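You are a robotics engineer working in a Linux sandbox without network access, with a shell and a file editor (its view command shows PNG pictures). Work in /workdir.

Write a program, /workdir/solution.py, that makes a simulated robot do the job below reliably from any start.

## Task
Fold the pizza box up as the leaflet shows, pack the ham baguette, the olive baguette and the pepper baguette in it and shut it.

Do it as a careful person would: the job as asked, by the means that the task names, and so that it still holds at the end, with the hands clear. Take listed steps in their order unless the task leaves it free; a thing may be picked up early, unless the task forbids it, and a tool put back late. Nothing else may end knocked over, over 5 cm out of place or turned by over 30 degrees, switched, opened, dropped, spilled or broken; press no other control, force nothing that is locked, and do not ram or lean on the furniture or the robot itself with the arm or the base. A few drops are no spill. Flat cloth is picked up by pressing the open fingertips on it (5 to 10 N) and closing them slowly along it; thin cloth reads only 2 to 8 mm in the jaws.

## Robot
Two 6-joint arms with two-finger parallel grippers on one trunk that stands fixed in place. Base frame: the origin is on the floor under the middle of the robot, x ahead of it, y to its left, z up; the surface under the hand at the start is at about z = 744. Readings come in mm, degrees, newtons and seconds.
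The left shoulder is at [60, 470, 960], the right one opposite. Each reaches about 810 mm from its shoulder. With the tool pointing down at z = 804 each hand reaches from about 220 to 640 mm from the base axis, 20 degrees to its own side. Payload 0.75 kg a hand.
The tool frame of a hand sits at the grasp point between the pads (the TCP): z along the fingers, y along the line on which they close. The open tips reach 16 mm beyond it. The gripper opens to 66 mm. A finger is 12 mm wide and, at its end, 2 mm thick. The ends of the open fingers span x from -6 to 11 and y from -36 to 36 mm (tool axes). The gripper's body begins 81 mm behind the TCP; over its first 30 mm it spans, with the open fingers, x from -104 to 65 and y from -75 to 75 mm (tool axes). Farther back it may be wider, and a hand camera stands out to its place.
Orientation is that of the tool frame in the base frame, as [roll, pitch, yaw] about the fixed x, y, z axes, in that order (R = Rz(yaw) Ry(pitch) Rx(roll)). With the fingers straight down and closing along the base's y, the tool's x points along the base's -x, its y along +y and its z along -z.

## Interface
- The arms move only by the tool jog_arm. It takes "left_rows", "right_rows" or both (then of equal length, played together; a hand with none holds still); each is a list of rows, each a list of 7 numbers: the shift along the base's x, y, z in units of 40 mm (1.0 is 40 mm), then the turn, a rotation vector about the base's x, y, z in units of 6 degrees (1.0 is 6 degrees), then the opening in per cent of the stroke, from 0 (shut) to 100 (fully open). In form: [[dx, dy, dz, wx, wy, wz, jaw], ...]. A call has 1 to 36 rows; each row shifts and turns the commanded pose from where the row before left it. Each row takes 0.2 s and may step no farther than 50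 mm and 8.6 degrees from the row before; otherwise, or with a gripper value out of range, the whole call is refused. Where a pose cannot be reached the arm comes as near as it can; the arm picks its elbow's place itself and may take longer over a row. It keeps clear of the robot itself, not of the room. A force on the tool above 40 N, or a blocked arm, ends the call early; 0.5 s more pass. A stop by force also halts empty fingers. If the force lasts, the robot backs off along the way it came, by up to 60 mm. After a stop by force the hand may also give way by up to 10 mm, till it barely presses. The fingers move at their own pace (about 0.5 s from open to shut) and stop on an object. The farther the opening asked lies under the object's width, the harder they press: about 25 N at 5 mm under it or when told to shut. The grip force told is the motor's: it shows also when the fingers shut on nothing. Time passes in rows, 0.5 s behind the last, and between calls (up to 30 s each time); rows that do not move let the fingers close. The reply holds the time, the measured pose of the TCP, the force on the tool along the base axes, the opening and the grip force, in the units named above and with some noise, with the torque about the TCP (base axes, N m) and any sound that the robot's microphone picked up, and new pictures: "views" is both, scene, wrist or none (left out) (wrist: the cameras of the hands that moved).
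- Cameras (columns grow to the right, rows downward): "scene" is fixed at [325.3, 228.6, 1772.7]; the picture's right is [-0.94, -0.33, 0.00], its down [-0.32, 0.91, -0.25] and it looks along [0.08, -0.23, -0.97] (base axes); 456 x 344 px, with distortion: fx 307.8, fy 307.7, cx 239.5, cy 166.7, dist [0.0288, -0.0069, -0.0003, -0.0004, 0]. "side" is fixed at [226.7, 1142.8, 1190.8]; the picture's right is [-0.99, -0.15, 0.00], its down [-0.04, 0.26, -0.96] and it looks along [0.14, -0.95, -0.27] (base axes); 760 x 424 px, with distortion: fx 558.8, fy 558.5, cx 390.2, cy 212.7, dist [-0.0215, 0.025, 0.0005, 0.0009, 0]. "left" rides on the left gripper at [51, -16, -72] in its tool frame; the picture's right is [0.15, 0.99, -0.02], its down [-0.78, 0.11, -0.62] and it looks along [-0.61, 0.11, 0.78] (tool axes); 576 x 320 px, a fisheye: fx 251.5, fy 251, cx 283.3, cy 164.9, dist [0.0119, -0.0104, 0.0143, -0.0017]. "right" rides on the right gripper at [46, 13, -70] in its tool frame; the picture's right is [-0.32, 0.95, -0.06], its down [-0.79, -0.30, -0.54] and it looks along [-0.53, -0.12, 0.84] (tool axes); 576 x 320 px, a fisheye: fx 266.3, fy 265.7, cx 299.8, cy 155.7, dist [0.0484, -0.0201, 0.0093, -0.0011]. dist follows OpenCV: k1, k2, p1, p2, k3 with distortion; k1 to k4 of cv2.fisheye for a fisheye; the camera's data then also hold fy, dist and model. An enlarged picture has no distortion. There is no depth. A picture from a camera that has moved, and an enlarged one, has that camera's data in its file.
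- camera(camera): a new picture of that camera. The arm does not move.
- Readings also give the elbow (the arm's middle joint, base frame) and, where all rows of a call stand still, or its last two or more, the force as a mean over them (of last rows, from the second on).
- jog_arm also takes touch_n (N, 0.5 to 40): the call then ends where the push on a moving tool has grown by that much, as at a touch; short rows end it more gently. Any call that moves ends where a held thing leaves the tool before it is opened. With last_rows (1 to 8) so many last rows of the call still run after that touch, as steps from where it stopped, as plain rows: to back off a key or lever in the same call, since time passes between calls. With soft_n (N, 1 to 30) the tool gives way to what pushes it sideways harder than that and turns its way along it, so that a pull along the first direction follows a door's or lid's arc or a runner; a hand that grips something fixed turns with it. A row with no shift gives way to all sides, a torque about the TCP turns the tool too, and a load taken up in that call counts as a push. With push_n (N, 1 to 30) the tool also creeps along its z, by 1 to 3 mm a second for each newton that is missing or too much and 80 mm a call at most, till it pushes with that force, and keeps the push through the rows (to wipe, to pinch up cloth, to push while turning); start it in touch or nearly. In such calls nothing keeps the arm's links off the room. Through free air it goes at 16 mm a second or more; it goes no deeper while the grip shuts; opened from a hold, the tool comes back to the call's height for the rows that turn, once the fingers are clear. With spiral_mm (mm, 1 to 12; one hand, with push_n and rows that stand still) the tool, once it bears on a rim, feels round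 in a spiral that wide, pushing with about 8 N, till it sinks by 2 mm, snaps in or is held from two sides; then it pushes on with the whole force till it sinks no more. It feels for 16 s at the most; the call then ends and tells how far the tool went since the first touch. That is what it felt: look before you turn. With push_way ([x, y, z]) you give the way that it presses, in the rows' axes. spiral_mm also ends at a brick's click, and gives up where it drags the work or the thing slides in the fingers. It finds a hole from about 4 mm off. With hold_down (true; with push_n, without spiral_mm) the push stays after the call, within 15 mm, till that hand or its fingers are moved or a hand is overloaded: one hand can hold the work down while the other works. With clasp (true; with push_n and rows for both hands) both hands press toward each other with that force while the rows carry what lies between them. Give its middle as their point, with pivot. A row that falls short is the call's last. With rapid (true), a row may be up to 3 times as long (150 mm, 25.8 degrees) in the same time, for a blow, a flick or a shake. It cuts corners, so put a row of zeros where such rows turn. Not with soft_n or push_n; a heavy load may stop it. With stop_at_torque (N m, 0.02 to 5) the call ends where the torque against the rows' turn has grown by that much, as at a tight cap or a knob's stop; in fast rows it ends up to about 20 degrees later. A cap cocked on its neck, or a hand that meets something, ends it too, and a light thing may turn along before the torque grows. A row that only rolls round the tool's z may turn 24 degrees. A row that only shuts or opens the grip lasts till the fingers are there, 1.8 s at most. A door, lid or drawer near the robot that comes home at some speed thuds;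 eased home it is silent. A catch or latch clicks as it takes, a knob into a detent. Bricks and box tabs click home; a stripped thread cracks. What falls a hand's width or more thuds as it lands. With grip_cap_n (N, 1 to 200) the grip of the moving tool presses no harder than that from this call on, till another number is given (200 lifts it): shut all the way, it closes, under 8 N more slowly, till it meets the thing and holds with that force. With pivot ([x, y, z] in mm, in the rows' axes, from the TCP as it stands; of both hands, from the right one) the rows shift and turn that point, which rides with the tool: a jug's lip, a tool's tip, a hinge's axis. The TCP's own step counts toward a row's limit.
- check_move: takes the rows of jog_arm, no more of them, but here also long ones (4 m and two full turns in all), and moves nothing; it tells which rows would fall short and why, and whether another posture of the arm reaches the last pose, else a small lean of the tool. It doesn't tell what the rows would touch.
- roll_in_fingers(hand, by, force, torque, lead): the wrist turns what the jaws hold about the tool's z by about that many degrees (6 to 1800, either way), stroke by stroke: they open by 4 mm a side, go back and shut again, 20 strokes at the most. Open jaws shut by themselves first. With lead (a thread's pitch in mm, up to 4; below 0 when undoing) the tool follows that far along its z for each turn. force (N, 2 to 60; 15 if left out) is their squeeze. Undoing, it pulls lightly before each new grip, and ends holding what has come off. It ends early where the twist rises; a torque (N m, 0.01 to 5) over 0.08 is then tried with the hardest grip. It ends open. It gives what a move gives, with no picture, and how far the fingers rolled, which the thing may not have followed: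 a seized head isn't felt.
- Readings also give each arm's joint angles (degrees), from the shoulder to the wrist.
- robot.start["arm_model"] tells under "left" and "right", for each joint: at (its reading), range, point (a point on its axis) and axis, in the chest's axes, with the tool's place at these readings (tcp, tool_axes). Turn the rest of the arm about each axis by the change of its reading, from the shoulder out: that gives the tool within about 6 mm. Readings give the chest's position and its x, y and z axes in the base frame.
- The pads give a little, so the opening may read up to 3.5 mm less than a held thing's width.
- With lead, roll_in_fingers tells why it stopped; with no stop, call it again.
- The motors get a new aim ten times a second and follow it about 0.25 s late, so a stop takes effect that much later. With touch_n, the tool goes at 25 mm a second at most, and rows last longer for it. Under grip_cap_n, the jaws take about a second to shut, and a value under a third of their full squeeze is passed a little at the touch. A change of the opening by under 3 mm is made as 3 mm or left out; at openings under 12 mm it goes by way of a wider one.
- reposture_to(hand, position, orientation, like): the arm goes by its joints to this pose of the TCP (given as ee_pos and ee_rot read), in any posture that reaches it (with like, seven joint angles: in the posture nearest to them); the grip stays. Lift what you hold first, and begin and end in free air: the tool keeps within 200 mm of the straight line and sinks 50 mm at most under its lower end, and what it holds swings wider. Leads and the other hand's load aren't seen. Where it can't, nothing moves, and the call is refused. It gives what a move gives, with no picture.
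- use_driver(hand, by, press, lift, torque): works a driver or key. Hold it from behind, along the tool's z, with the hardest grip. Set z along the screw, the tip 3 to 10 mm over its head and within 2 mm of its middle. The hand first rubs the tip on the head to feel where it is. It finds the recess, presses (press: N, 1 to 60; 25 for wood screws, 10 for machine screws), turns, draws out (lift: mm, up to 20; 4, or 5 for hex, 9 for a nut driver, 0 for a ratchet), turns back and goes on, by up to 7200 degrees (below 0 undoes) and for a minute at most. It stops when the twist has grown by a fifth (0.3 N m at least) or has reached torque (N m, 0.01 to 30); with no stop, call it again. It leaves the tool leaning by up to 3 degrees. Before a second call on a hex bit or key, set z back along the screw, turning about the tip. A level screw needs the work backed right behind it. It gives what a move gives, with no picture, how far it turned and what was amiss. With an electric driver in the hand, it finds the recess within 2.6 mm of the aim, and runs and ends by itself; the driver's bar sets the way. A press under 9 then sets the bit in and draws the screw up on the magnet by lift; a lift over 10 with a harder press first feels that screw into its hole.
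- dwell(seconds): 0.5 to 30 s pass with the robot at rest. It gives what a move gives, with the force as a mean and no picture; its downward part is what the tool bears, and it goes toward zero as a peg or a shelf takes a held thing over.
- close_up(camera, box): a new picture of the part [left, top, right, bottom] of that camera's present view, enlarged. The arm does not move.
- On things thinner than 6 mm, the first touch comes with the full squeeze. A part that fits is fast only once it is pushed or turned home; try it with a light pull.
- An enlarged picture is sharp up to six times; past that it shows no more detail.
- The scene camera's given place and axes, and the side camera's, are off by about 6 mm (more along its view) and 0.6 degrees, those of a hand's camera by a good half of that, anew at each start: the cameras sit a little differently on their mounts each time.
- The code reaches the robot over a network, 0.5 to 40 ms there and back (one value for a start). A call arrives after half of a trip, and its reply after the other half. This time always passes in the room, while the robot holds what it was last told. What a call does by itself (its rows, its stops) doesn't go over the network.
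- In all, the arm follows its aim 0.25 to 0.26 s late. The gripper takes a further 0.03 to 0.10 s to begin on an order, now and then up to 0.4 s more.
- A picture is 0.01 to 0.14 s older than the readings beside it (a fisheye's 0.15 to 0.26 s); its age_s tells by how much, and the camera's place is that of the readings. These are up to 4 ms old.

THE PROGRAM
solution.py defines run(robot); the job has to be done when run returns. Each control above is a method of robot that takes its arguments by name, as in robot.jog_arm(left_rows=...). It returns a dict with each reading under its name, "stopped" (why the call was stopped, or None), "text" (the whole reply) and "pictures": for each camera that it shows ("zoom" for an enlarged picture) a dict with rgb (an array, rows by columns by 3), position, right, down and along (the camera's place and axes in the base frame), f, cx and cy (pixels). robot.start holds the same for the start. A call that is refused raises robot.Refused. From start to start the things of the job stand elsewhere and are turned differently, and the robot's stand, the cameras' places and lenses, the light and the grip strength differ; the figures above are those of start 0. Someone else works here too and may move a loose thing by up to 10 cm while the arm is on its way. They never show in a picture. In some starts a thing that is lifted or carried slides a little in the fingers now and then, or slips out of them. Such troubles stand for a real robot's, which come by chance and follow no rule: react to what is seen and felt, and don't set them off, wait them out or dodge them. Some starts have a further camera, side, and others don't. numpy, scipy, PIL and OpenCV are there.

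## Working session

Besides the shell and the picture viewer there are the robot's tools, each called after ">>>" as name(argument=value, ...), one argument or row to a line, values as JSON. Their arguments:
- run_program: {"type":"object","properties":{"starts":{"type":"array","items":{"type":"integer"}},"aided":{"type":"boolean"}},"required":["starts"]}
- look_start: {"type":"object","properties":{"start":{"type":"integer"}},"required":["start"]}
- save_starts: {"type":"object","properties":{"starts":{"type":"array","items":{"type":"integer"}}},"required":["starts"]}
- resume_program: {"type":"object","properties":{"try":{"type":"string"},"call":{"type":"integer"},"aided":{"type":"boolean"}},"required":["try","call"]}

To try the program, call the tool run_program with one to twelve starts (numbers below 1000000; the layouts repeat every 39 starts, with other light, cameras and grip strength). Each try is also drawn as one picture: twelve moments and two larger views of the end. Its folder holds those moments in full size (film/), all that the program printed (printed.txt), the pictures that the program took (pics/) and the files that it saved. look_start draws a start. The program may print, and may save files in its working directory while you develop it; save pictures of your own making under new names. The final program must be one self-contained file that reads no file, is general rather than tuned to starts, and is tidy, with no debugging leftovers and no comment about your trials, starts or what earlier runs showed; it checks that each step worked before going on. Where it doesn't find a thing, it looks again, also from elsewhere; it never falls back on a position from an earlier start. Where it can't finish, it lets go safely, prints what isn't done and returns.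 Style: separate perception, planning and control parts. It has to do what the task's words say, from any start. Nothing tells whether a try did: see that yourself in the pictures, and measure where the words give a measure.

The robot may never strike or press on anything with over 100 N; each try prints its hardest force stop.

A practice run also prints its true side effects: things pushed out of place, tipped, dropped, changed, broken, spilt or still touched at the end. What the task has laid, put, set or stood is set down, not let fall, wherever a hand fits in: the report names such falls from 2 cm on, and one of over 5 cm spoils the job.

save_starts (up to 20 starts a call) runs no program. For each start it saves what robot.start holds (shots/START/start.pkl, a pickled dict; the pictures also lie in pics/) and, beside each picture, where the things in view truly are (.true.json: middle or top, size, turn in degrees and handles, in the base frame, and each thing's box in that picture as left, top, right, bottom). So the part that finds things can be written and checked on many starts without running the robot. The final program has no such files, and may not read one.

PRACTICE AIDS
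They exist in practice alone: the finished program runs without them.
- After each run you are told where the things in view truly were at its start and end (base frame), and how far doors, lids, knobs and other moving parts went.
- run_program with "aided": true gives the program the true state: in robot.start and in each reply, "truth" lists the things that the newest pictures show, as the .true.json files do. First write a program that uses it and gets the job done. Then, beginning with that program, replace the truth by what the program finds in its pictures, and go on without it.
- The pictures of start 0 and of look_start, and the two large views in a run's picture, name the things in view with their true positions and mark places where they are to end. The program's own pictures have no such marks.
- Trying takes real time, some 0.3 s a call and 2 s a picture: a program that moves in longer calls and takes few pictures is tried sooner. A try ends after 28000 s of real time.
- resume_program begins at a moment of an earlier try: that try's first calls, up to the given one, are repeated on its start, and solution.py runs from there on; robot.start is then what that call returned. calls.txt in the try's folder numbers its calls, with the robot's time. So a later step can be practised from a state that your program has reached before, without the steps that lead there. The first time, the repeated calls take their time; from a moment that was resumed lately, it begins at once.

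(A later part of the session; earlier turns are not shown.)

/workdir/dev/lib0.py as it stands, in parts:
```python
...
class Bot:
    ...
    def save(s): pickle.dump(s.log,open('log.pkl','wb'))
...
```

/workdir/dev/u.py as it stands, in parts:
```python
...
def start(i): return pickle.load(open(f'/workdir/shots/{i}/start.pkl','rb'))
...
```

View /tmp/m.png

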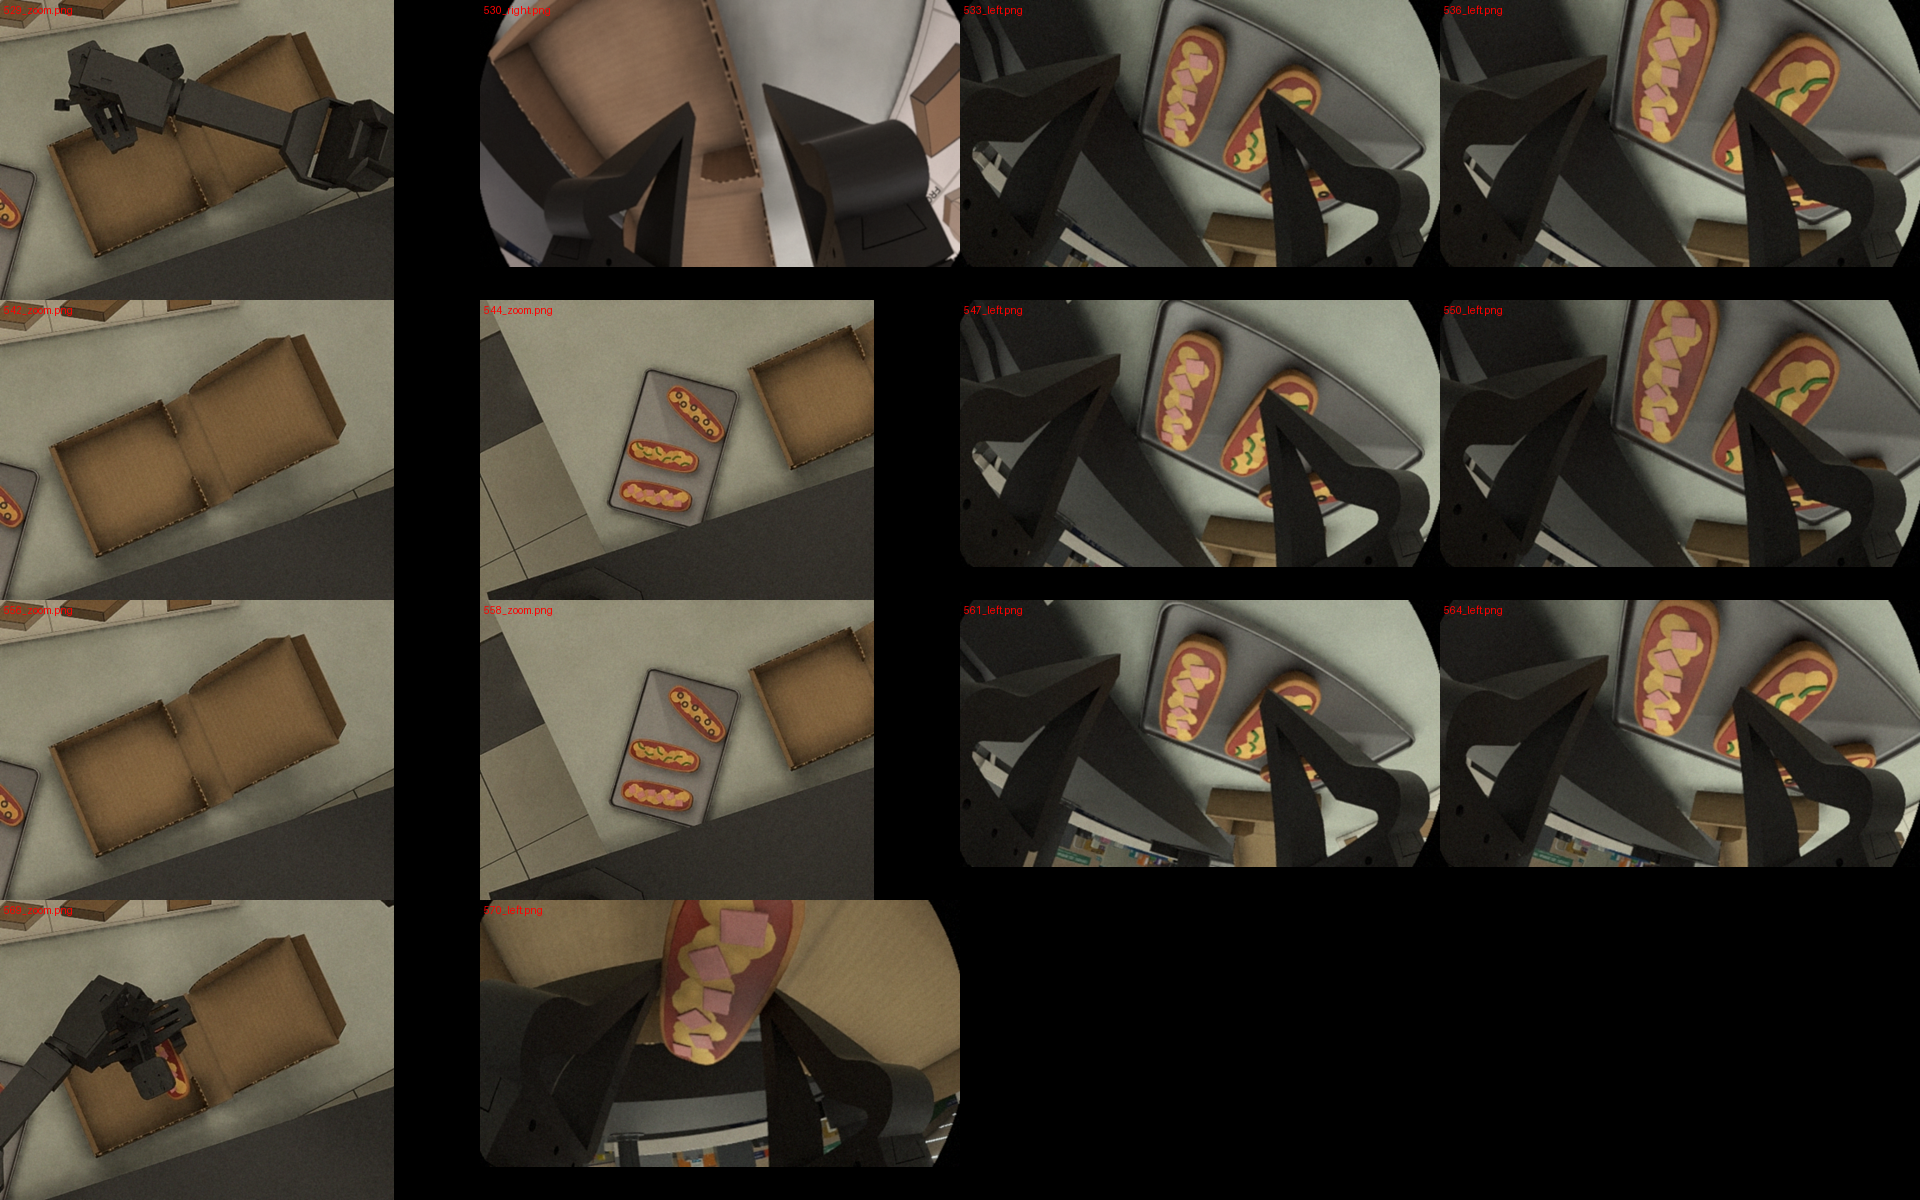

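```bash
cd /workdir && sed -n 480,535p runs/076_start335/calls.txt | tr '\n' ';'; cat > solution.py <<'E'
def run(robot):
    print(robot.start["text"][:1500])
    robot.camera(camera="left")
    robot.camera(camera="scene")
    try:
        robot.camera(camera="side")
    except Exception as e:
        print(e)
E
```

```text
480 783.4 s jog_arm;481 783.4 s check_move;482 784.5 s jog_arm;483 785.5 s dwell;484 785.5 s close_up;485 785.5 s camera;486 789.8 s jog_arm;487 790.8 s dwell;488 790.8 s camera;489 792.3 s jog_arm;490 793.3 s dwell;491 793.3 s camera;492 797.1 s jog_arm;493 798.4 s jog_arm;494 798.4 s check_move;495 799.5 s jog_arm;496 803.9 s jog_arm;497 803.9 s close_up;498 804.0 s camera;499 805.0 s close_up;500 812.4 s jog_arm;501 813.4 s dwell;502 813.4 s camera;503 814.9 s jog_arm;504 815.9 s dwell;505 815.9 s camera;506 819.7 s jog_arm;507 821.3 s jog_arm;508 821.3 s check_move;509 822.4 s jog_arm;510 826.8 s jog_arm;511 826.8 s close_up;512 826.9 s camera;513 827.9 s close_up;514 835.4 s jog_arm;515 836.4 s dwell;516 836.4 s camera;517 838.4 s jog_arm;518 839.4 s dwell;519 839.4 s camera;520 843.0 s jog_arm;521 845.1 s jog_arm;522 851.2 s jog_arm;523 852.2 s dwell;524 852.2 s close_up;525 852.2 s camera;526 855.3 s jog_arm;527 858.9 s jog_arm;528 864.7 s jog_arm;529 864.7 s close_up;530 864.8 s camera;531 865.8 s close_up;532 871.3 s jog_arm;533 872.3 s dwell;534 872.3 s camera;535 874.3 s jog_arm;
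```

>>> resume_program(
  try="076_start335",
  call=492,
  aided=true,
)

```text
start 335: the program ran to its end; ended at 797 s after 3 calls; force stops 1, the hardest at 49 N; side effects: the hand isn't clear of pepper baguette; picture: runs/077_start335/film.png
truly, at the start (base frame, mm): pizza box middle [341.0, -163.0, 751.0], turned -169.0 degrees; ham baguette middle [246.0, 321.0, 764.0], turned 61.0 degrees; pizza box inside top [341.0, -165.0, 753.0], turned -169.0 degrees; olive baguette middle [360.0, 214.0, 764.0], turned -152.0 degrees; pepper baguette middle [308.0, 289.0, 764.0], turned -121.0 degrees; baking tray middle [315.0, 270.0, 756.0], turned 57.0 degrees; pizza box front wall middle [317.0, -44.0, 751.0], turned to -0.0 degrees (shut 90.0, open 0.0); pizza box wall top middle [312.0, -18.0, 751.0], turned to -0.0 degrees (shut 90.0, open 0.0); pizza box left front ear middle [430.0, -20.0, 751.0], turned to -0.0 degrees (shut 90.0, open 0.0); pizza box inner wall middle [307.0, 9.0, 751.0], turned to 0.0 degrees (shut 90.0, open 0.0); pizza box left side middle [454.0, -141.0, 751.0], turned to 0.0 degrees (shut 90.0, open 0.0); pizza box right front ear middle [204.0, -65.0, 751.0], turned to -0.0 degrees (shut 90.0, open 0.0); pizza box right side middle [227.0, -185.0, 751.0], turned to 0.0 degrees (shut 90.0, open 0.0); pizza box back wall middle [364.0, -281.0, 751.0], turned to -0.0 degrees (shut 90.0, open 0.0); pizza box left back ear middle [477.0, -259.0, 751.0], turned to 0.0 degrees (shut 90.0, open 0.0); pizza box right back ear middle [251.0, -303.0, 751.0], turned to 0.0 degrees (shut 90.0, open 0.0)
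truly, at the end (base frame, mm): pizza box middle [319.0, -4.0, 751.0], turned -175.0 degrees; ham baguette middle [246.0, 321.0, 764.0], turned 61.0 degrees; pizza box inside top [319.0, -6.0, 753.0], turned -175.0 degrees; olive baguette middle [360.0, 214.0, 764.0], turned -152.0 degrees; pepper baguette middle [308.0, 289.0, 764.0], turned -121.0 degrees; baking tray middle [315.0, 269.0, 756.0], turned 57.0 degrees; pizza box lid flap middle [347.0, -298.0, 893.0], turned to 50.6 degrees (shut 90.0, open 0.0); pizza box front wall middle [310.0, 92.0, 776.0], turned to 89.5 degrees (shut 90.0, open 0.0); pizza box wall top middle [310.0, 89.0, 800.0], turned to 81.3 degrees (shut 90.0, open 0.0); pizza box inner wall middle [311.0, 85.0, 777.0], turned to 97.8 degrees (shut 90.0, open 0.0); pizza box left front ear middle [373.0, 95.0, 776.0], turned to 89.6 degrees (shut 90.0, open 0.0); pizza box left lid wing middle [426.0, -203.0, 843.0], turned to 87.1 degrees (shut 90.0, open 0.0); pizza box lid middle [339.0, -218.0, 826.0], turned to -1.2 degrees (shut 90.0, open 0.0); pizza box right lid wing middle [251.0, -219.0, 843.0], turned to 87.6 degrees (shut 90.0, open 0.0); pizza box right side middle [228.0, -13.0, 776.0], turned to 88.8 degrees (shut 90.0, open 0.0); pizza box left side middle [410.0, 4.0, 776.0], turned to 89.8 degrees (shut 90.0, open 0.0)
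truly, parts that move: pizza box front wall turns from 90 (shut) to 0 (open) degrees: -0 at the start, -0 to 90.6 on the way, 89.5 at the end; pizza box wall top turns from 90 (shut) to 0 (open) degrees: -0 at the start, -0 to 98.1 on the way, 81.3 at the end; pizza box left front ear turns from 90 (shut) to 0 (open) degrees: -0 at the start, -73.8 to 142.3 on the way, 89.6 at the end; pizza box inner wall turns from 90 (shut) to 0 (open) degrees: 0 at the start, 0 to 109.3 on the way, 97.8 at the end; pizza box left side turns from 90 (shut) to 0 (open) degrees: 0 at the start, 0 to 159.4 on the way, 89.8 at the end; pizza box right front ear turns from 90 (shut) to 0 (open) degrees: -0 at the start, -68.6 to 135.7 on the way, 89.6 at the end; pizza box right side turns from 90 (shut) to 0 (open) degrees: 0 at the start, 0 to 157.9 on the way, 88.8 at the end; pizza box back wall turns from 90 (shut) to 0 (open) degrees: -0 at the start, -0.5 to 88.8 on the way, 32.8 at the end
time: 797.1
left_ee_pos: [253.2, 322.5, 776.5]
left_ee_rot: [-166.0, 9.1, 63.2]
left_contact_force: [-2.8, 2.8, 6.8]
left_wrist_torque: [-0.19, -0.58, 0.07]
left_grip_width: 59.4
left_gripper_force: 0.0
left_joint angles: [29.5, 16.6, 0.0, 134.5, 13.8, 43.5, -99.7]
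left_elbow: [184.2, 400.0, 1231.1]
right_ee_pos: [418.3, -390.5, 1040.9]
right_ee_rot: [175.3, 15.1, -170.9]
right_contact_force: [1.1, 0.7, 0.9]
right_wrist_torque: [0.01, 0.15, 0.03]
right_grip_width: 63.8
right_gripper_force: 0.0
right_joint angles: [10.1, -8.1, 0.0, 104.3, 4.8, 68.8, -0.9]
right_elbow: [75.9, -467.0, 1264.9]
left joints allow a turn about the tool's z of: [70.0, -270.0]
chest position: [-0.1, 0.0, 959.9]
chest axes: [[1.0, 0.0, 0.0001], [0.0, 1.0, 0.0001], [-0.0001, -0.0001, 1.0]]
stops so far: 1, the hardest at 49 N
stopped in row 12 (left hand): the force on the tool passed its limit at 49 N (the readings are from after the stop); the commanded pose is now the measured one
```

```bash
cd /workdir && cp old/final_2.py solution.py; ls runs/077_start335/pics runs/077_start335/film; cat > /tmp/mm.py <<'E'
from PIL import Image, ImageDraw
import glob,os
fs=sorted(glob.glob('runs/077_start335/pics/*.png'))[-3:]+sorted(glob.glob('runs/077_start335/film/*'))[-2:]
W,H=900,520
n=len(fs); c=2
im=Image.new('RGB',(W*c,H*((n+c-1)//c)))
for i,f in enumerate(fs):
    a=Image.open(f).convert('RGB'); s=min(W/a.width,H/a.height); a=a.resize((int(a.width*s),int(a.height*s))); a=a.point(lambda v:int(255*(v/255)**0.6)); ImageDraw.Draw(a).text((4,4),os.path.basename(f),fill='red'); im.paste(a,(W*(i%c),H*(i//c)))
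im.save('/tmp/m.png')
E
python3 /tmp/mm.py
```

```text
runs/077_start335/film:
00_0s.png
01_31s.png
02_83s.png
03_109s.png
04_147s.png
05_184s.png
06_271s.png
07_343s.png
08_431s.png
09_540s.png
10_746s.png
11_797s.png

runs/077_start335/pics:
541_left.json
541_left.png
542_scene.json
542_scene.png
543_side.json
543_side.png
```

View /tmp/m.png

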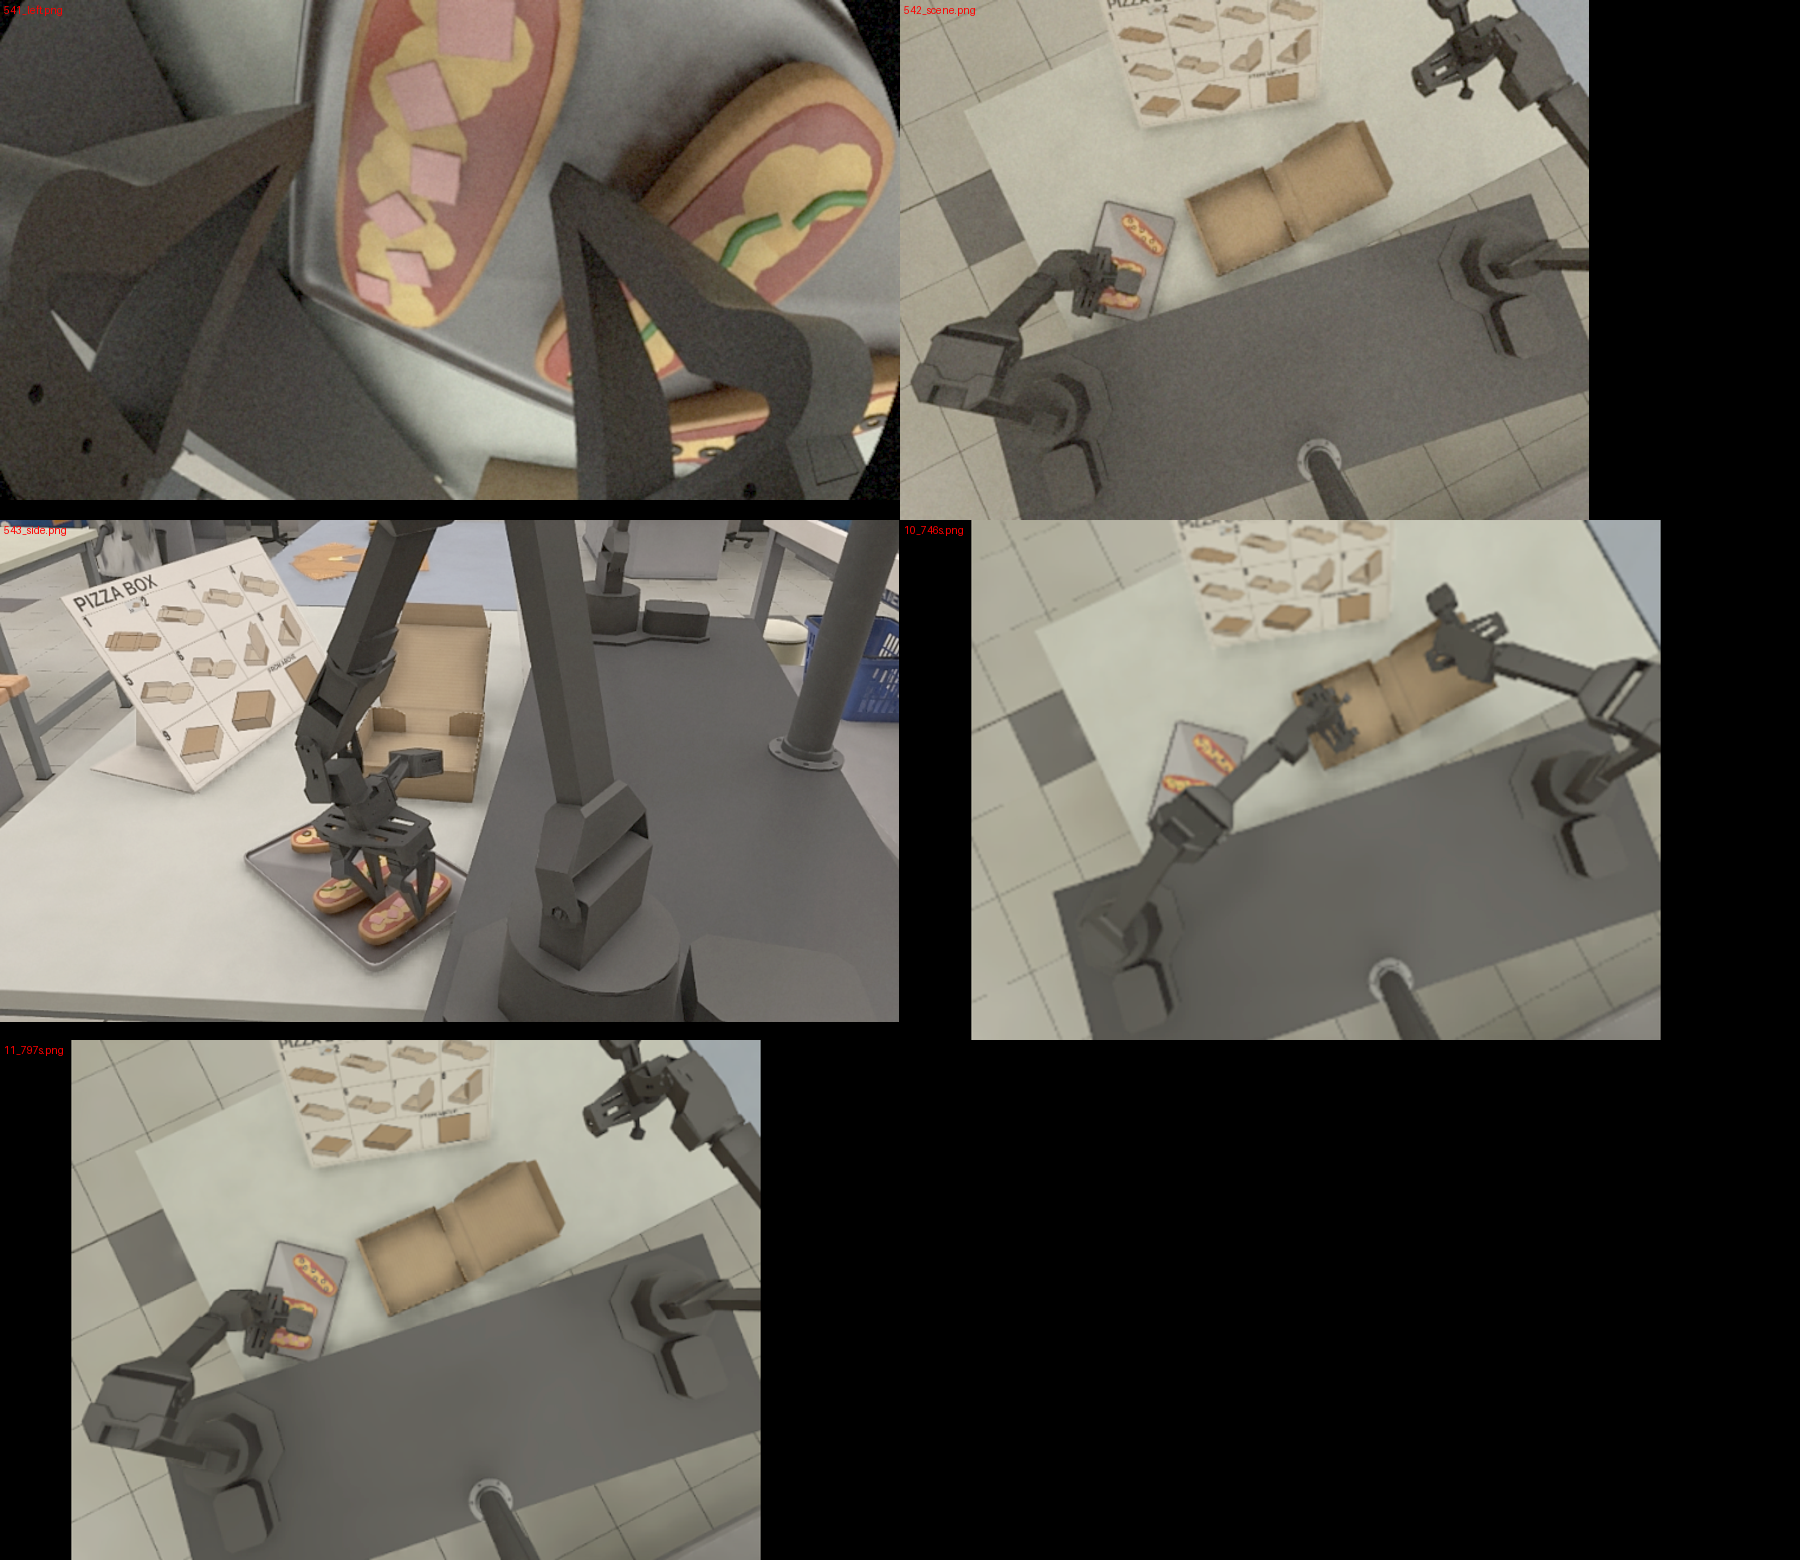

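```bash
cd /workdir && cp old/final_2.py solution.py && md5sum solution.py old/final_2.py runs/076_start335/solution.py
```

```text
83aa977b341a19892c15088ff4c7c839  solution.py
83aa977b341a19892c15088ff4c7c839  old/final_2.py
83aa977b341a19892c15088ff4c7c839  runs/076_start335/solution.py
```

>>> run_program(
  starts=[336,337,338,339,340,341,342,343,344,345,346,347],
)

```text
start 336: the program ran to its end; ended at 989 s after 565 calls; force stops 0; side effects: none; picture: runs/078_start336/film.png
truly, at the start (base frame, mm): pizza box middle [436.0, -135.0, 741.0], turned -158.0 degrees; ham baguette middle [485.0, 280.0, 753.0], turned 3.0 degrees; pizza box inside top [437.0, -137.0, 742.0], turned -158.0 degrees; olive baguette middle [454.0, 361.0, 753.0], turned -13.0 degrees; pepper baguette middle [486.0, 210.0, 753.0], turned -1.0 degrees; pizza box right front ear middle [283.0, -64.0, 741.0], turned to -0.0 degrees (shut 90.0, open 0.0); pizza box front wall middle [391.0, -23.0, 741.0], turned to -0.0 degrees (shut 90.0, open 0.0); pizza box wall top middle [381.0, 2.0, 741.0], turned to -0.0 degrees (shut 90.0, open 0.0); pizza box right side middle [328.0, -178.0, 741.0], turned to 0.0 degrees (shut 90.0, open 0.0); pizza box inner wall middle [371.0, 27.0, 741.0], turned to 0.0 degrees (shut 90.0, open 0.0); pizza box left front ear middle [498.0, 21.0, 741.0], turned to -0.0 degrees (shut 90.0, open 0.0); pizza box left side middle [543.0, -93.0, 741.0], turned to 0.0 degrees (shut 90.0, open 0.0); pizza box right back ear middle [373.0, -290.0, 741.0], turned to 0.0 degrees (shut 90.0, open 0.0); pizza box back wall middle [481.0, -248.0, 741.0], turned to -0.0 degrees (shut 90.0, open 0.0); pizza box left back ear middle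 [588.0, -204.0, 741.0], turned to 0.0 degrees (shut 90.0, open 0.0); baking tray middle [472.0, 296.0, 745.0], turned 5.0 degrees
truly, at the end (base frame, mm): pizza box middle [351.0, 6.0, 741.0], turned -171.0 degrees; ham baguette middle [356.0, -59.0, 752.0], turned 10.0 degrees; pizza box inside top [351.0, 5.0, 742.0], turned -171.0 degrees; olive baguette middle [348.0, -1.0, 752.0], turned 10.0 degrees; pepper baguette middle [346.0, 57.0, 752.0], turned 9.0 degrees; baking tray middle [475.0, 289.0, 745.0], turned 4.0 degrees; pizza box left front ear middle [398.0, 109.0, 765.0], turned to 89.6 degrees (shut 90.0, open 0.0); pizza box wall top middle [336.0, 99.0, 790.0], turned to 81.1 degrees (shut 90.0, open 0.0); pizza box front wall middle [335.0, 102.0, 765.0], turned to 89.5 degrees (shut 90.0, open 0.0); pizza box back wall middle [367.0, -90.0, 765.0], turned to 87.4 degrees (shut 90.0, open 0.0); pizza box inner wall middle [336.0, 95.0, 766.0], turned to 97.9 degrees (shut 90.0, open 0.0); pizza box lid flap middle [337.0, 90.0, 767.0], turned to 86.4 degrees (shut 90.0, open 0.0); pizza box right back ear middle [302.0, -96.0, 765.0], turned to 89.5 degrees (shut 90.0, open 0.0); pizza box left back ear middle [430.0, -76.0, 765.0], turned to 89.5 degrees (shut 90.0, open 0.0); pizza box right front ear middle [274.0, 88.0, 765.0], turned to 89.6 degrees (shut 90.0, open 0.0)
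truly, parts that move: pizza box right front ear turns from 90 (shut) to 0 (open) degrees: -0 at the start, -52.5 to 135.5 on the way, 89.6 at the end; pizza box front wall turns from 90 (shut) to 0 (open) degrees: -0 at the start, -0 to 90.6 on the way, 89.5 at the end; pizza box wall top turns from 90 (shut) to 0 (open) degrees: -0 at the start, -0 to 97.8 on the way, 81.1 at the end; pizza box right side turns from 90 (shut) to 0 (open) degrees: 0 at the start, 0 to 152.9 on the way, 89.3 at the end; pizza box inner wall turns from 90 (shut) to 0 (open) degrees: 0 at the start, 0 to 109.3 on the way, 97.9 at the end; pizza box left front ear turns from 90 (shut) to 0 (open) degrees: -0 at the start, -68.7 to 140.6 on the way, 89.6 at the end; pizza box left side turns from 90 (shut) to 0 (open) degrees: 0 at the start, 0 to 157.9 on the way, 89.3 at the end; pizza box right back ear turns from 90 (shut) to 0 (open) degrees: 0 at the start, -52.5 to 143.9 on the way, 89.5 at the end
The box is folded, packed and shut.

start 337: the program ran to its end; ended at 917 s after 544 calls; force stops 0; side effects: none; picture: runs/078_start337/film.png
truly, at the start (base frame, mm): pizza box middle [281.0, -31.0, 748.0], turned 175.0 degrees; ham baguette middle [366.0, 316.0, 761.0], turned 83.0 degrees; pizza box inside top [281.0, -32.0, 750.0], turned 175.0 degrees; olive baguette middle [501.0, 373.0, 761.0], turned 68.0 degrees; pepper baguette middle [429.0, 343.0, 761.0], turned 96.0 degrees; baking tray middle [429.0, 343.0, 752.0], turned -80.0 degrees; pizza box front wall middle [293.0, 90.0, 748.0], turned to -0.0 degrees (shut 90.0, open 0.0); pizza box left side middle [397.0, -42.0, 748.0], turned to 0.0 degrees (shut 90.0, open 0.0); pizza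 box right side middle [166.0, -20.0, 748.0], turned to 0.0 degrees (shut 90.0, open 0.0); pizza box wall top middle [295.0, 117.0, 748.0], turned to -0.0 degrees (shut 90.0, open 0.0); pizza box back wall middle [270.0, -151.0, 748.0], turned to -0.0 degrees (shut 90.0, open 0.0); pizza box left front ear middle [408.0, 80.0, 748.0], turned to -0.0 degrees (shut 90.0, open 0.0); pizza box inner wall middle [298.0, 144.0, 748.0], turned to 0.0 degrees (shut 90.0, open 0.0); pizza box right front ear middle [178.0, 102.0, 748.0], turned to -0.0 degrees (shut 90.0, open 0.0); pizza box left back ear middle [385.0, -161.0, 748.0], turned to 0.0 degrees (shut 90.0, open 0.0); pizza box right back ear middle [155.0, -139.0, 748.0], turned to 0.0 degrees (shut 90.0, open 0.0)
truly, at the end (base frame, mm): pizza box middle [349.0, 5.0, 748.0], turned -174.0 degrees; ham baguette middle [353.0, -56.0, 760.0], turned 5.0 degrees; pizza box inside top [349.0, 3.0, 750.0], turned -174.0 degrees; olive baguette middle [351.0, -11.0, 760.0], turned 5.0 degrees; pepper baguette middle [344.0, 57.0, 760.0], turned -175.0 degrees; baking tray middle [429.0, 343.0, 752.0], turned -80.0 degrees; pizza box wall top middle [340.0, 98.0, 797.0], turned to 80.9 degrees (shut 90.0, open 0.0); pizza box left front ear middle [402.0, 104.0, 772.0], turned to 89.6 degrees (shut 90.0, open 0.0); pizza box front wall middle [339.0, 101.0, 772.0], turned to 89.5 degrees (shut 90.0, open 0.0); pizza box inner wall middle [340.0, 94.0, 774.0], turned to 98.1 degrees (shut 90.0, open 0.0); pizza box lid flap middle [340.0, 89.0, 775.0], turned to 86.6 degrees (shut 90.0, open 0.0); leaflet middle [614.0, -116.0, 879.0], turned -85.0 degrees; pizza box back wall middle [358.0, -93.0, 772.0], turned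 to 87.4 degrees (shut 90.0, open 0.0); pizza box left back ear middle [422.0, -82.0, 772.0], turned to 89.6 degrees (shut 90.0, open 0.0); pizza box right back ear middle [293.0, -95.0, 772.0], turned to 89.5 degrees (shut 90.0, open 0.0); pizza box right front ear middle [277.0, 91.0, 772.0], turned to 89.6 degrees (shut 90.0, open 0.0)
truly, parts that move: pizza box front wall turns from 90 (shut) to 0 (open) degrees: -0 at the start, -0 to 91.3 on the way, 89.5 at the end; pizza box left side turns from 90 (shut) to 0 (open) degrees: 0 at the start, 0 to 146.5 on the way, 89.3 at the end; pizza box right side turns from 90 (shut) to 0 (open) degrees: 0 at the start, 0 to 149 on the way, 89.3 at the end; pizza box wall top turns from 90 (shut) to 0 (open) degrees: -0 at the start, -0 to 98.6 on the way, 80.9 at the end; pizza box back wall turns from 90 (shut) to 0 (open) degrees: -0 at the start, -0.6 to 90.5 on the way, 87.4 at the end; pizza box left front ear turns from 90 (shut) to 0 (open) degrees: -0 at the start, -27.9 to 144.1 on the way, 89.6 at the end; pizza box inner wall turns from 90 (shut) to 0 (open) degrees: 0 at the start, 0 to 109.1 on the way, 98.1 at the end; pizza box right front ear turns from 90 (shut) to 0 (open) degrees: -0 at the start, -37.5 to 137.7 on the way, 89.6 at the end
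The box is folded, packed and shut.

start 338: the program ran to its end; ended at 950 s after 566 calls; force stops 0; side effects: none; picture: runs/078_start338/film.png
truly, at the start (base frame, mm): pizza box middle [317.0, -203.0, 747.0], turned 169.0 degrees; ham baguette middle [319.0, 189.0, 759.0], turned 2.0 degrees; pizza box inside top [316.0, -205.0, 748.0], turned 169.0 degrees; olive baguette middle [353.0, 249.0, 759.0], turned -175.0 degrees; pepper baguette middle [305.0, 92.0, 759.0], turned 7.0 degrees; pizza box left side middle [430.0, -226.0, 747.0], turned to 0.0 degrees (shut 90.0, open 0.0); pizza box left front ear middle [454.0, -106.0, 747.0], turned to -0.0 degrees (shut 90.0, open 0.0); pizza box front wall middle [340.0, -84.0, 747.0], turned to -0.0 degrees (shut 90.0, open 0.0); pizza box wall top middle [346.0, -58.0, 747.0], turned to -0.0 degrees (shut 90.0, open 0.0); pizza box inner wall middle [351.0, -31.0, 747.0], turned to 0.0 degrees (shut 90.0, open 0.0); baking tray middle [322.0, 174.0, 751.0], turned 165.0 degrees; leaflet middle [627.0, -153.0, 878.0], turned -92.0 degrees; pizza box left back ear middle [406.0, -344.0, 747.0], turned to 0.0 degrees (shut 90.0, open 0.0); pizza box back wall middle [293.0, -321.0, 747.0], turned to -0.0 degrees (shut 90.0, open 0.0); pizza box right side middle [203.0, -180.0, 747.0], turned to 0.0 degrees (shut 90.0, open 0.0); pizza box right front ear middle [228.0, -60.0, 747.0], turned to -0.0 degrees (shut 90.0, open 0.0)
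truly, at the end (base frame, mm): pizza box middle [344.0, -80.0, 747.0], turned 179.0 degrees; ham baguette middle [340.0, -143.0, 758.0], turned -1.0 degrees; pizza box inside top [344.0, -82.0, 748.0], turned 179.0 degrees; olive baguette middle [337.0, -85.0, 758.0], turned 178.0 degrees; pepper baguette middle [343.0, -28.0, 758.0], turned -1.0 degrees; pizza box left back ear middle [407.0, -175.0, 771.0], turned to 89.5 degrees (shut 90.0, open 0.0); pizza box back wall middle [343.0, -177.0, 771.0], turned to 89.3 degrees (shut 90.0, open 0.0); baking tray middle [316.0, 179.0, 751.0], turned 163.0 degrees; leaflet middle [627.0, -153.0, 878.0], turned -92.0 degrees; pizza box lid middle [344.0, -86.0, 793.0], turned to 92.0 degrees (shut 90.0, open 0.0); pizza box left lid wing middle [430.0, -85.0, 774.0], turned to 94.6 degrees (shut 90.0, open 0.0); pizza box left side middle [436.0, -82.0, 771.0], turned to 89.3 degrees (shut 90.0, open 0.0); pizza box right lid wing middle [258.0, -81.0, 774.0], turned to 92.3 degrees (shut 90.0, open 0.0); pizza box right side middle [253.0, -79.0, 771.0], turned to 89.3 degrees (shut 90.0, open 0.0)
truly, parts that move: pizza box left side turns from 90 (shut) to 0 (open) degrees: 0 at the start, 0 to 147.1 on the way, 89.3 at the end; pizza box left front ear turns from 90 (shut) to 0 (open) degrees: -0 at the start, -28.3 to 127 on the way, 89.6 at the end; pizza box front wall turns from 90 (shut) to 0 (open) degrees: -0 at the start, -0 to 90.8 on the way, 89.5 at the end; pizza box wall top turns from 90 (shut) to 0 (open) degrees: -0 at the start, -0 to 98.5 on the way, 81.2 at the end; pizza box inner wall turns from 90 (shut) to 0 (open) degrees: 0 at the start, 0 to 109.2 on the way, 97.9 at the end; pizza box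 left back ear turns from 90 (shut) to 0 (open) degrees: 0 at the start, -28.2 to 147 on the way, 89.5 at the end; pizza box back wall turns from 90 (shut) to 0 (open) degrees: -0 at the start, -0.4 to 90.5 on the way, 89.3 at the end; pizza box right side turns from 90 (shut) to 0 (open) degrees: 0 at the start, 0 to 147 on the way, 89.3 at the end
The box is folded, packed and shut.

start 339: the program ran to its end; ended at 1002 s after 608 calls; force stops 0; side effects: none; picture: runs/078_start339/film.png
truly, at the start (base frame, mm): pizza box middle [438.0, -118.0, 739.0], turned 178.0 degrees; ham baguette middle [314.0, 161.0, 751.0], turned -74.0 degrees; pizza box inside top [438.0, -120.0, 741.0], turned 178.0 degrees; olive baguette middle [459.0, 195.0, 751.0], turned -88.0 degrees; pepper baguette middle [380.0, 178.0, 751.0], turned 88.0 degrees; pizza box right side middle [322.0, -113.0, 739.0], turned to 0.0 degrees (shut 90.0, open 0.0); pizza box right front ear middle [327.0, 9.0, 739.0], turned to -0.0 degrees (shut 90.0, open 0.0); pizza box right back ear middle [317.0, -233.0, 739.0], turned to 0.0 degrees (shut 90.0, open 0.0); pizza box front wall middle [443.0, 3.0, 739.0], turned to -0.0 degrees (shut 90.0, open 0.0); pizza box back wall middle [433.0, -239.0, 739.0], turned to -0.0 degrees (shut 90.0, open 0.0); pizza box wall top middle [444.0, 30.0, 739.0], turned to -0.0 degrees (shut 90.0, open 0.0); pizza box inner wall middle [445.0, 57.0, 739.0], turned to 0.0 degrees (shut 90.0, open 0.0); baking tray middle [380.0, 178.0, 743.0], turned 108.0 degrees; pizza box left side middle [553.0, -123.0, 739.0], turned to 0.0 degrees (shut 90.0, open 0.0); pizza box right lid wing middle [322.0, -353.0, 739.0], turned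 to 0.0 degrees (shut 90.0, open 0.0); pizza box left front ear middle [558.0, 0.0, 739.0], turned to -0.0 degrees (shut 90.0, open 0.0)
truly, at the end (base frame, mm): pizza box middle [373.0, -60.0, 739.0], turned 175.0 degrees; ham baguette middle [365.0, -120.0, 750.0], turned -6.0 degrees; pizza box inside top [373.0, -61.0, 741.0], turned 175.0 degrees; olive baguette middle [384.0, -74.0, 750.0], turned 175.0 degrees; pepper baguette middle [381.0, -13.0, 750.0], turned -6.0 degrees; baking tray middle [384.0, 186.0, 743.0], turned 106.0 degrees; pizza box left back ear middle [430.0, -158.0, 764.0], turned to 89.6 degrees (shut 90.0, open 0.0); pizza box back wall middle [365.0, -156.0, 764.0], turned to 89.8 degrees (shut 90.0, open 0.0); pizza box right back ear middle [301.0, -147.0, 764.0], turned to 89.8 degrees (shut 90.0, open 0.0); pizza box lid middle [373.0, -65.0, 786.0], turned to 91.4 degrees (shut 90.0, open 0.0); pizza box left lid wing middle [460.0, -69.0, 767.0], turned to 87.7 degrees (shut 90.0, open 0.0); leaflet middle [698.0, -147.0, 871.0], turned -83.0 degrees; pizza box left side middle [465.0, -68.0, 764.0], turned to 89.3 degrees (shut 90.0, open 0.0); pizza box wall top middle [381.0, 33.0, 788.0], turned to 81.7 degrees (shut 90.0, open 0.0); pizza box front wall middle [381.0, 37.0, 764.0], turned to 89.5 degrees (shut 90.0, open 0.0)
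truly, parts that move: pizza box right side turns from 90 (shut) to 0 (open) degrees: 0 at the start, 0 to 158 on the way, 89.3 at the end; pizza box right front ear turns from 90 (shut) to 0 (open) degrees: -0 at the start, -67.3 to 134.7 on the way, 89.6 at the end; pizza box right back ear turns from 90 (shut) to 0 (open) degrees: 0 at the start, -69.1 to 151.9 on the way, 89.8 at the end; pizza box front wall turns from 90 (shut) to 0 (open) degrees: -0 at the start, -0 to 90.6 on the way, 89.5 at the end; pizza box back wall turns from 90 (shut) to 0 (open) degrees: -0 at the start, -1 to 90.5 on the way, 89.8 at the end; pizza box wall top turns from 90 (shut) to 0 (open) degrees: -0 at the start, -0 to 98 on the way, 81.7 at the end; pizza box inner wall turns from 90 (shut) to 0 (open) degrees: 0 at the start, 0 to 109.3 on the way, 97.3 at the end; pizza box left side turns from 90 (shut) to 0 (open) degrees: 0 at the start, 0 to 159 on the way, 89.3 at the end
The box is folded, packed and shut.

start 340: the program ran to its end; ended at 1010 s after 588 calls; force stops 0; side effects: none; picture: runs/078_start340/film.png
truly, at the start (base frame, mm): pizza box middle [365.0, -66.0, 735.0], turned -148.0 degrees; ham baguette middle [434.0, 386.0, 748.0], turned 149.0 degrees; pizza box inside top [366.0, -67.0, 736.0], turned -148.0 degrees; olive baguette middle [388.0, 319.0, 748.0], turned 135.0 degrees; pepper baguette middle [352.0, 235.0, 748.0], turned -19.0 degrees; pizza box front wall middle [301.0, 37.0, 735.0], turned to -0.0 degrees (shut 90.0, open 0.0); pizza box left side middle [463.0, -5.0, 735.0], turned to 0.0 degrees (shut 90.0, open 0.0); pizza box wall top middle [287.0, 60.0, 735.0], turned to -0.0 degrees (shut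 90.0, open 0.0); pizza box right side middle [267.0, -127.0, 735.0], turned to 0.0 degrees (shut 90.0, open 0.0); pizza box left front ear middle [398.0, 99.0, 735.0], turned to -0.0 degrees (shut 90.0, open 0.0); pizza box inner wall middle [272.0, 83.0, 735.0], turned to 0.0 degrees (shut 90.0, open 0.0); pizza box back wall middle [429.0, -168.0, 735.0], turned to -0.0 degrees (shut 90.0, open 0.0); pizza box right front ear middle [202.0, -23.0, 735.0], turned to -0.0 degrees (shut 90.0, open 0.0); baking tray middle [389.0, 308.0, 739.0], turned 145.0 degrees; pizza box left back ear middle [526.0, -107.0, 735.0], turned to 0.0 degrees (shut 90.0, open 0.0); pizza box right back ear middle [330.0, -229.0, 735.0], turned to 0.0 degrees (shut 90.0, open 0.0)
truly, at the end (base frame, mm): pizza box middle [356.0, 40.0, 735.0], turned -177.0 degrees; ham baguette middle [359.0, -24.0, 747.0], turned -178.0 degrees; pizza box inside top [356.0, 38.0, 736.0], turned -177.0 degrees; olive baguette middle [356.0, 30.0, 747.0], turned -177.0 degrees; pepper baguette middle [349.0, 92.0, 747.0], turned 2.0 degrees; baking tray middle [389.0, 308.0, 739.0], turned 145.0 degrees; pizza box wall top middle [351.0, 134.0, 784.0], turned to 81.3 degrees (shut 90.0, open 0.0); pizza box left front ear middle [414.0, 136.0, 759.0], turned to 89.6 degrees (shut 90.0, open 0.0); pizza box front wall middle [351.0, 137.0, 759.0], turned to 89.5 degrees (shut 90.0, open 0.0); pizza box inner wall middle [352.0, 130.0, 760.0], turned to 97.8 degrees (shut 90.0, open 0.0); pizza box lid flap middle [352.0, 126.0, 761.0], turned to 88.4 degrees (shut 90.0, open 0.0); pizza box right front ear middle [289.0, 130.0, 759.0], turned to 89.6 degrees (shut 90.0, open 0.0); pizza box back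 wall middle [360.0, -57.0, 759.0], turned to 89.0 degrees (shut 90.0, open 0.0); pizza box left back ear middle [425.0, -50.0, 759.0], turned to 89.5 degrees (shut 90.0, open 0.0); pizza box lid middle [356.0, 34.0, 782.0], turned to 91.6 degrees (shut 90.0, open 0.0); pizza box left lid wing middle [441.0, 41.0, 763.0], turned to 95.6 degrees (shut 90.0, open 0.0)
truly, parts that move: pizza box front wall turns from 90 (shut) to 0 (open) degrees: -0 at the start, -0 to 91.3 on the way, 89.5 at the end; pizza box left side turns from 90 (shut) to 0 (open) degrees: 0 at the start, 0 to 142.2 on the way, 89.2 at the end; pizza box wall top turns from 90 (shut) to 0 (open) degrees: -0 at the start, -0 to 98 on the way, 81.3 at the end; pizza box right side turns from 90 (shut) to 0 (open) degrees: 0 at the start, 0 to 146.6 on the way, 89.6 at the end; pizza box left front ear turns from 90 (shut) to 0 (open) degrees: -0 at the start, -16.9 to 139.3 on the way, 89.6 at the end; pizza box inner wall turns from 90 (shut) to 0 (open) degrees: 0 at the start, 0 to 109.4 on the way, 97.8 at the end; pizza box back wall turns from 90 (shut) to 0 (open) degrees: -0 at the start, -0.3 to 90.5 on the way, 89 at the end; pizza box right front ear turns from 90 (shut) to 0 (open) degrees: -0 at the start, -27.9 to 130.8 on the way, 89.6 at the end
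The box is folded, packed and shut.

start 341: the program ran to its end; ended at 921 s after 548 calls; force stops 0; side effects: none; picture: runs/078_start341/film.png
truly, at the start (base frame, mm): pizza box middle [351.0, -195.0, 745.0], turned -180.0 degrees; ham baguette middle [412.0, 134.0, 758.0], turned 87.0 degrees; pizza box inside top [351.0, -197.0, 747.0], turned -180.0 degrees; olive baguette middle [495.0, 189.0, 758.0], turned 126.0 degrees; pepper baguette middle [345.0, 152.0, 758.0], turned 102.0 degrees; baking tray middle [423.0, 154.0, 750.0], turned -77.0 degrees; pizza box inner wall middle [350.0, -20.0, 745.0], turned to 0.0 degrees (shut 90.0, open 0.0); pizza box left side middle [467.0, -194.0, 745.0], turned to 0.0 degrees (shut 90.0, open 0.0); pizza box back wall middle [352.0, -316.0, 745.0], turned to -0.0 degrees (shut 90.0, open 0.0); pizza box right side middle [236.0, -196.0, 745.0], turned to 0.0 degrees (shut 90.0, open 0.0); pizza box wall top middle [350.0, -47.0, 745.0], turned to -0.0 degrees (shut 90.0, open 0.0); pizza box front wall middle [350.0, -74.0, 745.0], turned to -0.0 degrees (shut 90.0, open 0.0); pizza box left back ear middle [468.0, -314.0, 745.0], turned to 0.0 degrees (shut 90.0, open 0.0); pizza box right back ear middle [237.0, -316.0, 745.0], turned to 0.0 degrees (shut 90.0, open 0.0); pizza box left front ear middle [466.0, -72.0, 745.0], turned to -0.0 degrees (shut 90.0, open 0.0); pizza box right front ear middle [235.0, -74.0, 745.0], turned to -0.0 degrees (shut 90.0, open 0.0)
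truly, at the end (base frame, mm): pizza box middle [292.0, -65.0, 745.0], turned 178.0 degrees; ham baguette middle [291.0, -131.0, 757.0], turned 179.0 degrees; pizza box inside top [292.0, -67.0, 747.0], turned 178.0 degrees; olive baguette middle [296.0, -82.0, 757.0], turned 178.0 degrees; pepper baguette middle [297.0, -13.0, 757.0], turned 177.0 degrees; leaflet middle [647.0, -277.0, 877.0], turned -92.0 degrees; pizza box left back ear middle [354.0, -160.0, 770.0], turned to 89.4 degrees (shut 90.0, open 0.0); pizza box back wall middle [289.0, -163.0, 770.0], turned to 87.4 degrees (shut 90.0, open 0.0); baking tray middle [423.0, 154.0, 750.0], turned -77.0 degrees; pizza box right back ear middle [224.0, -157.0, 770.0], turned to 89.6 degrees (shut 90.0, open 0.0); pizza box left lid wing middle [379.0, -72.0, 774.0], turned to 87.7 degrees (shut 90.0, open 0.0); pizza box left side middle [383.0, -68.0, 770.0], turned to 89.2 degrees (shut 90.0, open 0.0); pizza box lid middle [292.0, -72.0, 793.0], turned to 92.9 degrees (shut 90.0, open 0.0)
truly, parts that move: pizza box inner wall turns from 90 (shut) to 0 (open) degrees: 0 at the start, 0 to 108.2 on the way, 98.8 at the end; pizza box left side turns from 90 (shut) to 0 (open) degrees: 0 at the start, 0 to 146.5 on the way, 89.2 at the end; pizza box back wall turns from 90 (shut) to 0 (open) degrees: -0 at the start, -0.6 to 90.5 on the way, 87.4 at the end; pizza box right side turns from 90 (shut) to 0 (open) degrees: 0 at the start, 0 to 147.9 on the way, 89.2 at the end; pizza box wall top turns from 90 (shut) to 0 (open) degrees: -0 at the start, -0 to 98.7 on the way, 80.2 at the end; pizza box front wall turns from 90 (shut) to 0 (open) degrees: -0 at the start, -0 to 90.6 on the way, 89.5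 at the end; pizza box left back ear turns from 90 (shut) to 0 (open) degrees: 0 at the start, -27.9 to 147.1 on the way, 89.4 at the end; pizza box right back ear turns from 90 (shut) to 0 (open) degrees: 0 at the start, -33.1 to 143.9 on the way, 89.6 at the end
The box is folded, packed and shut.

start 342: the program ran to its end; ended at 961 s after 578 calls; force stops 0; side effects: none; picture: runs/078_start342/film.png
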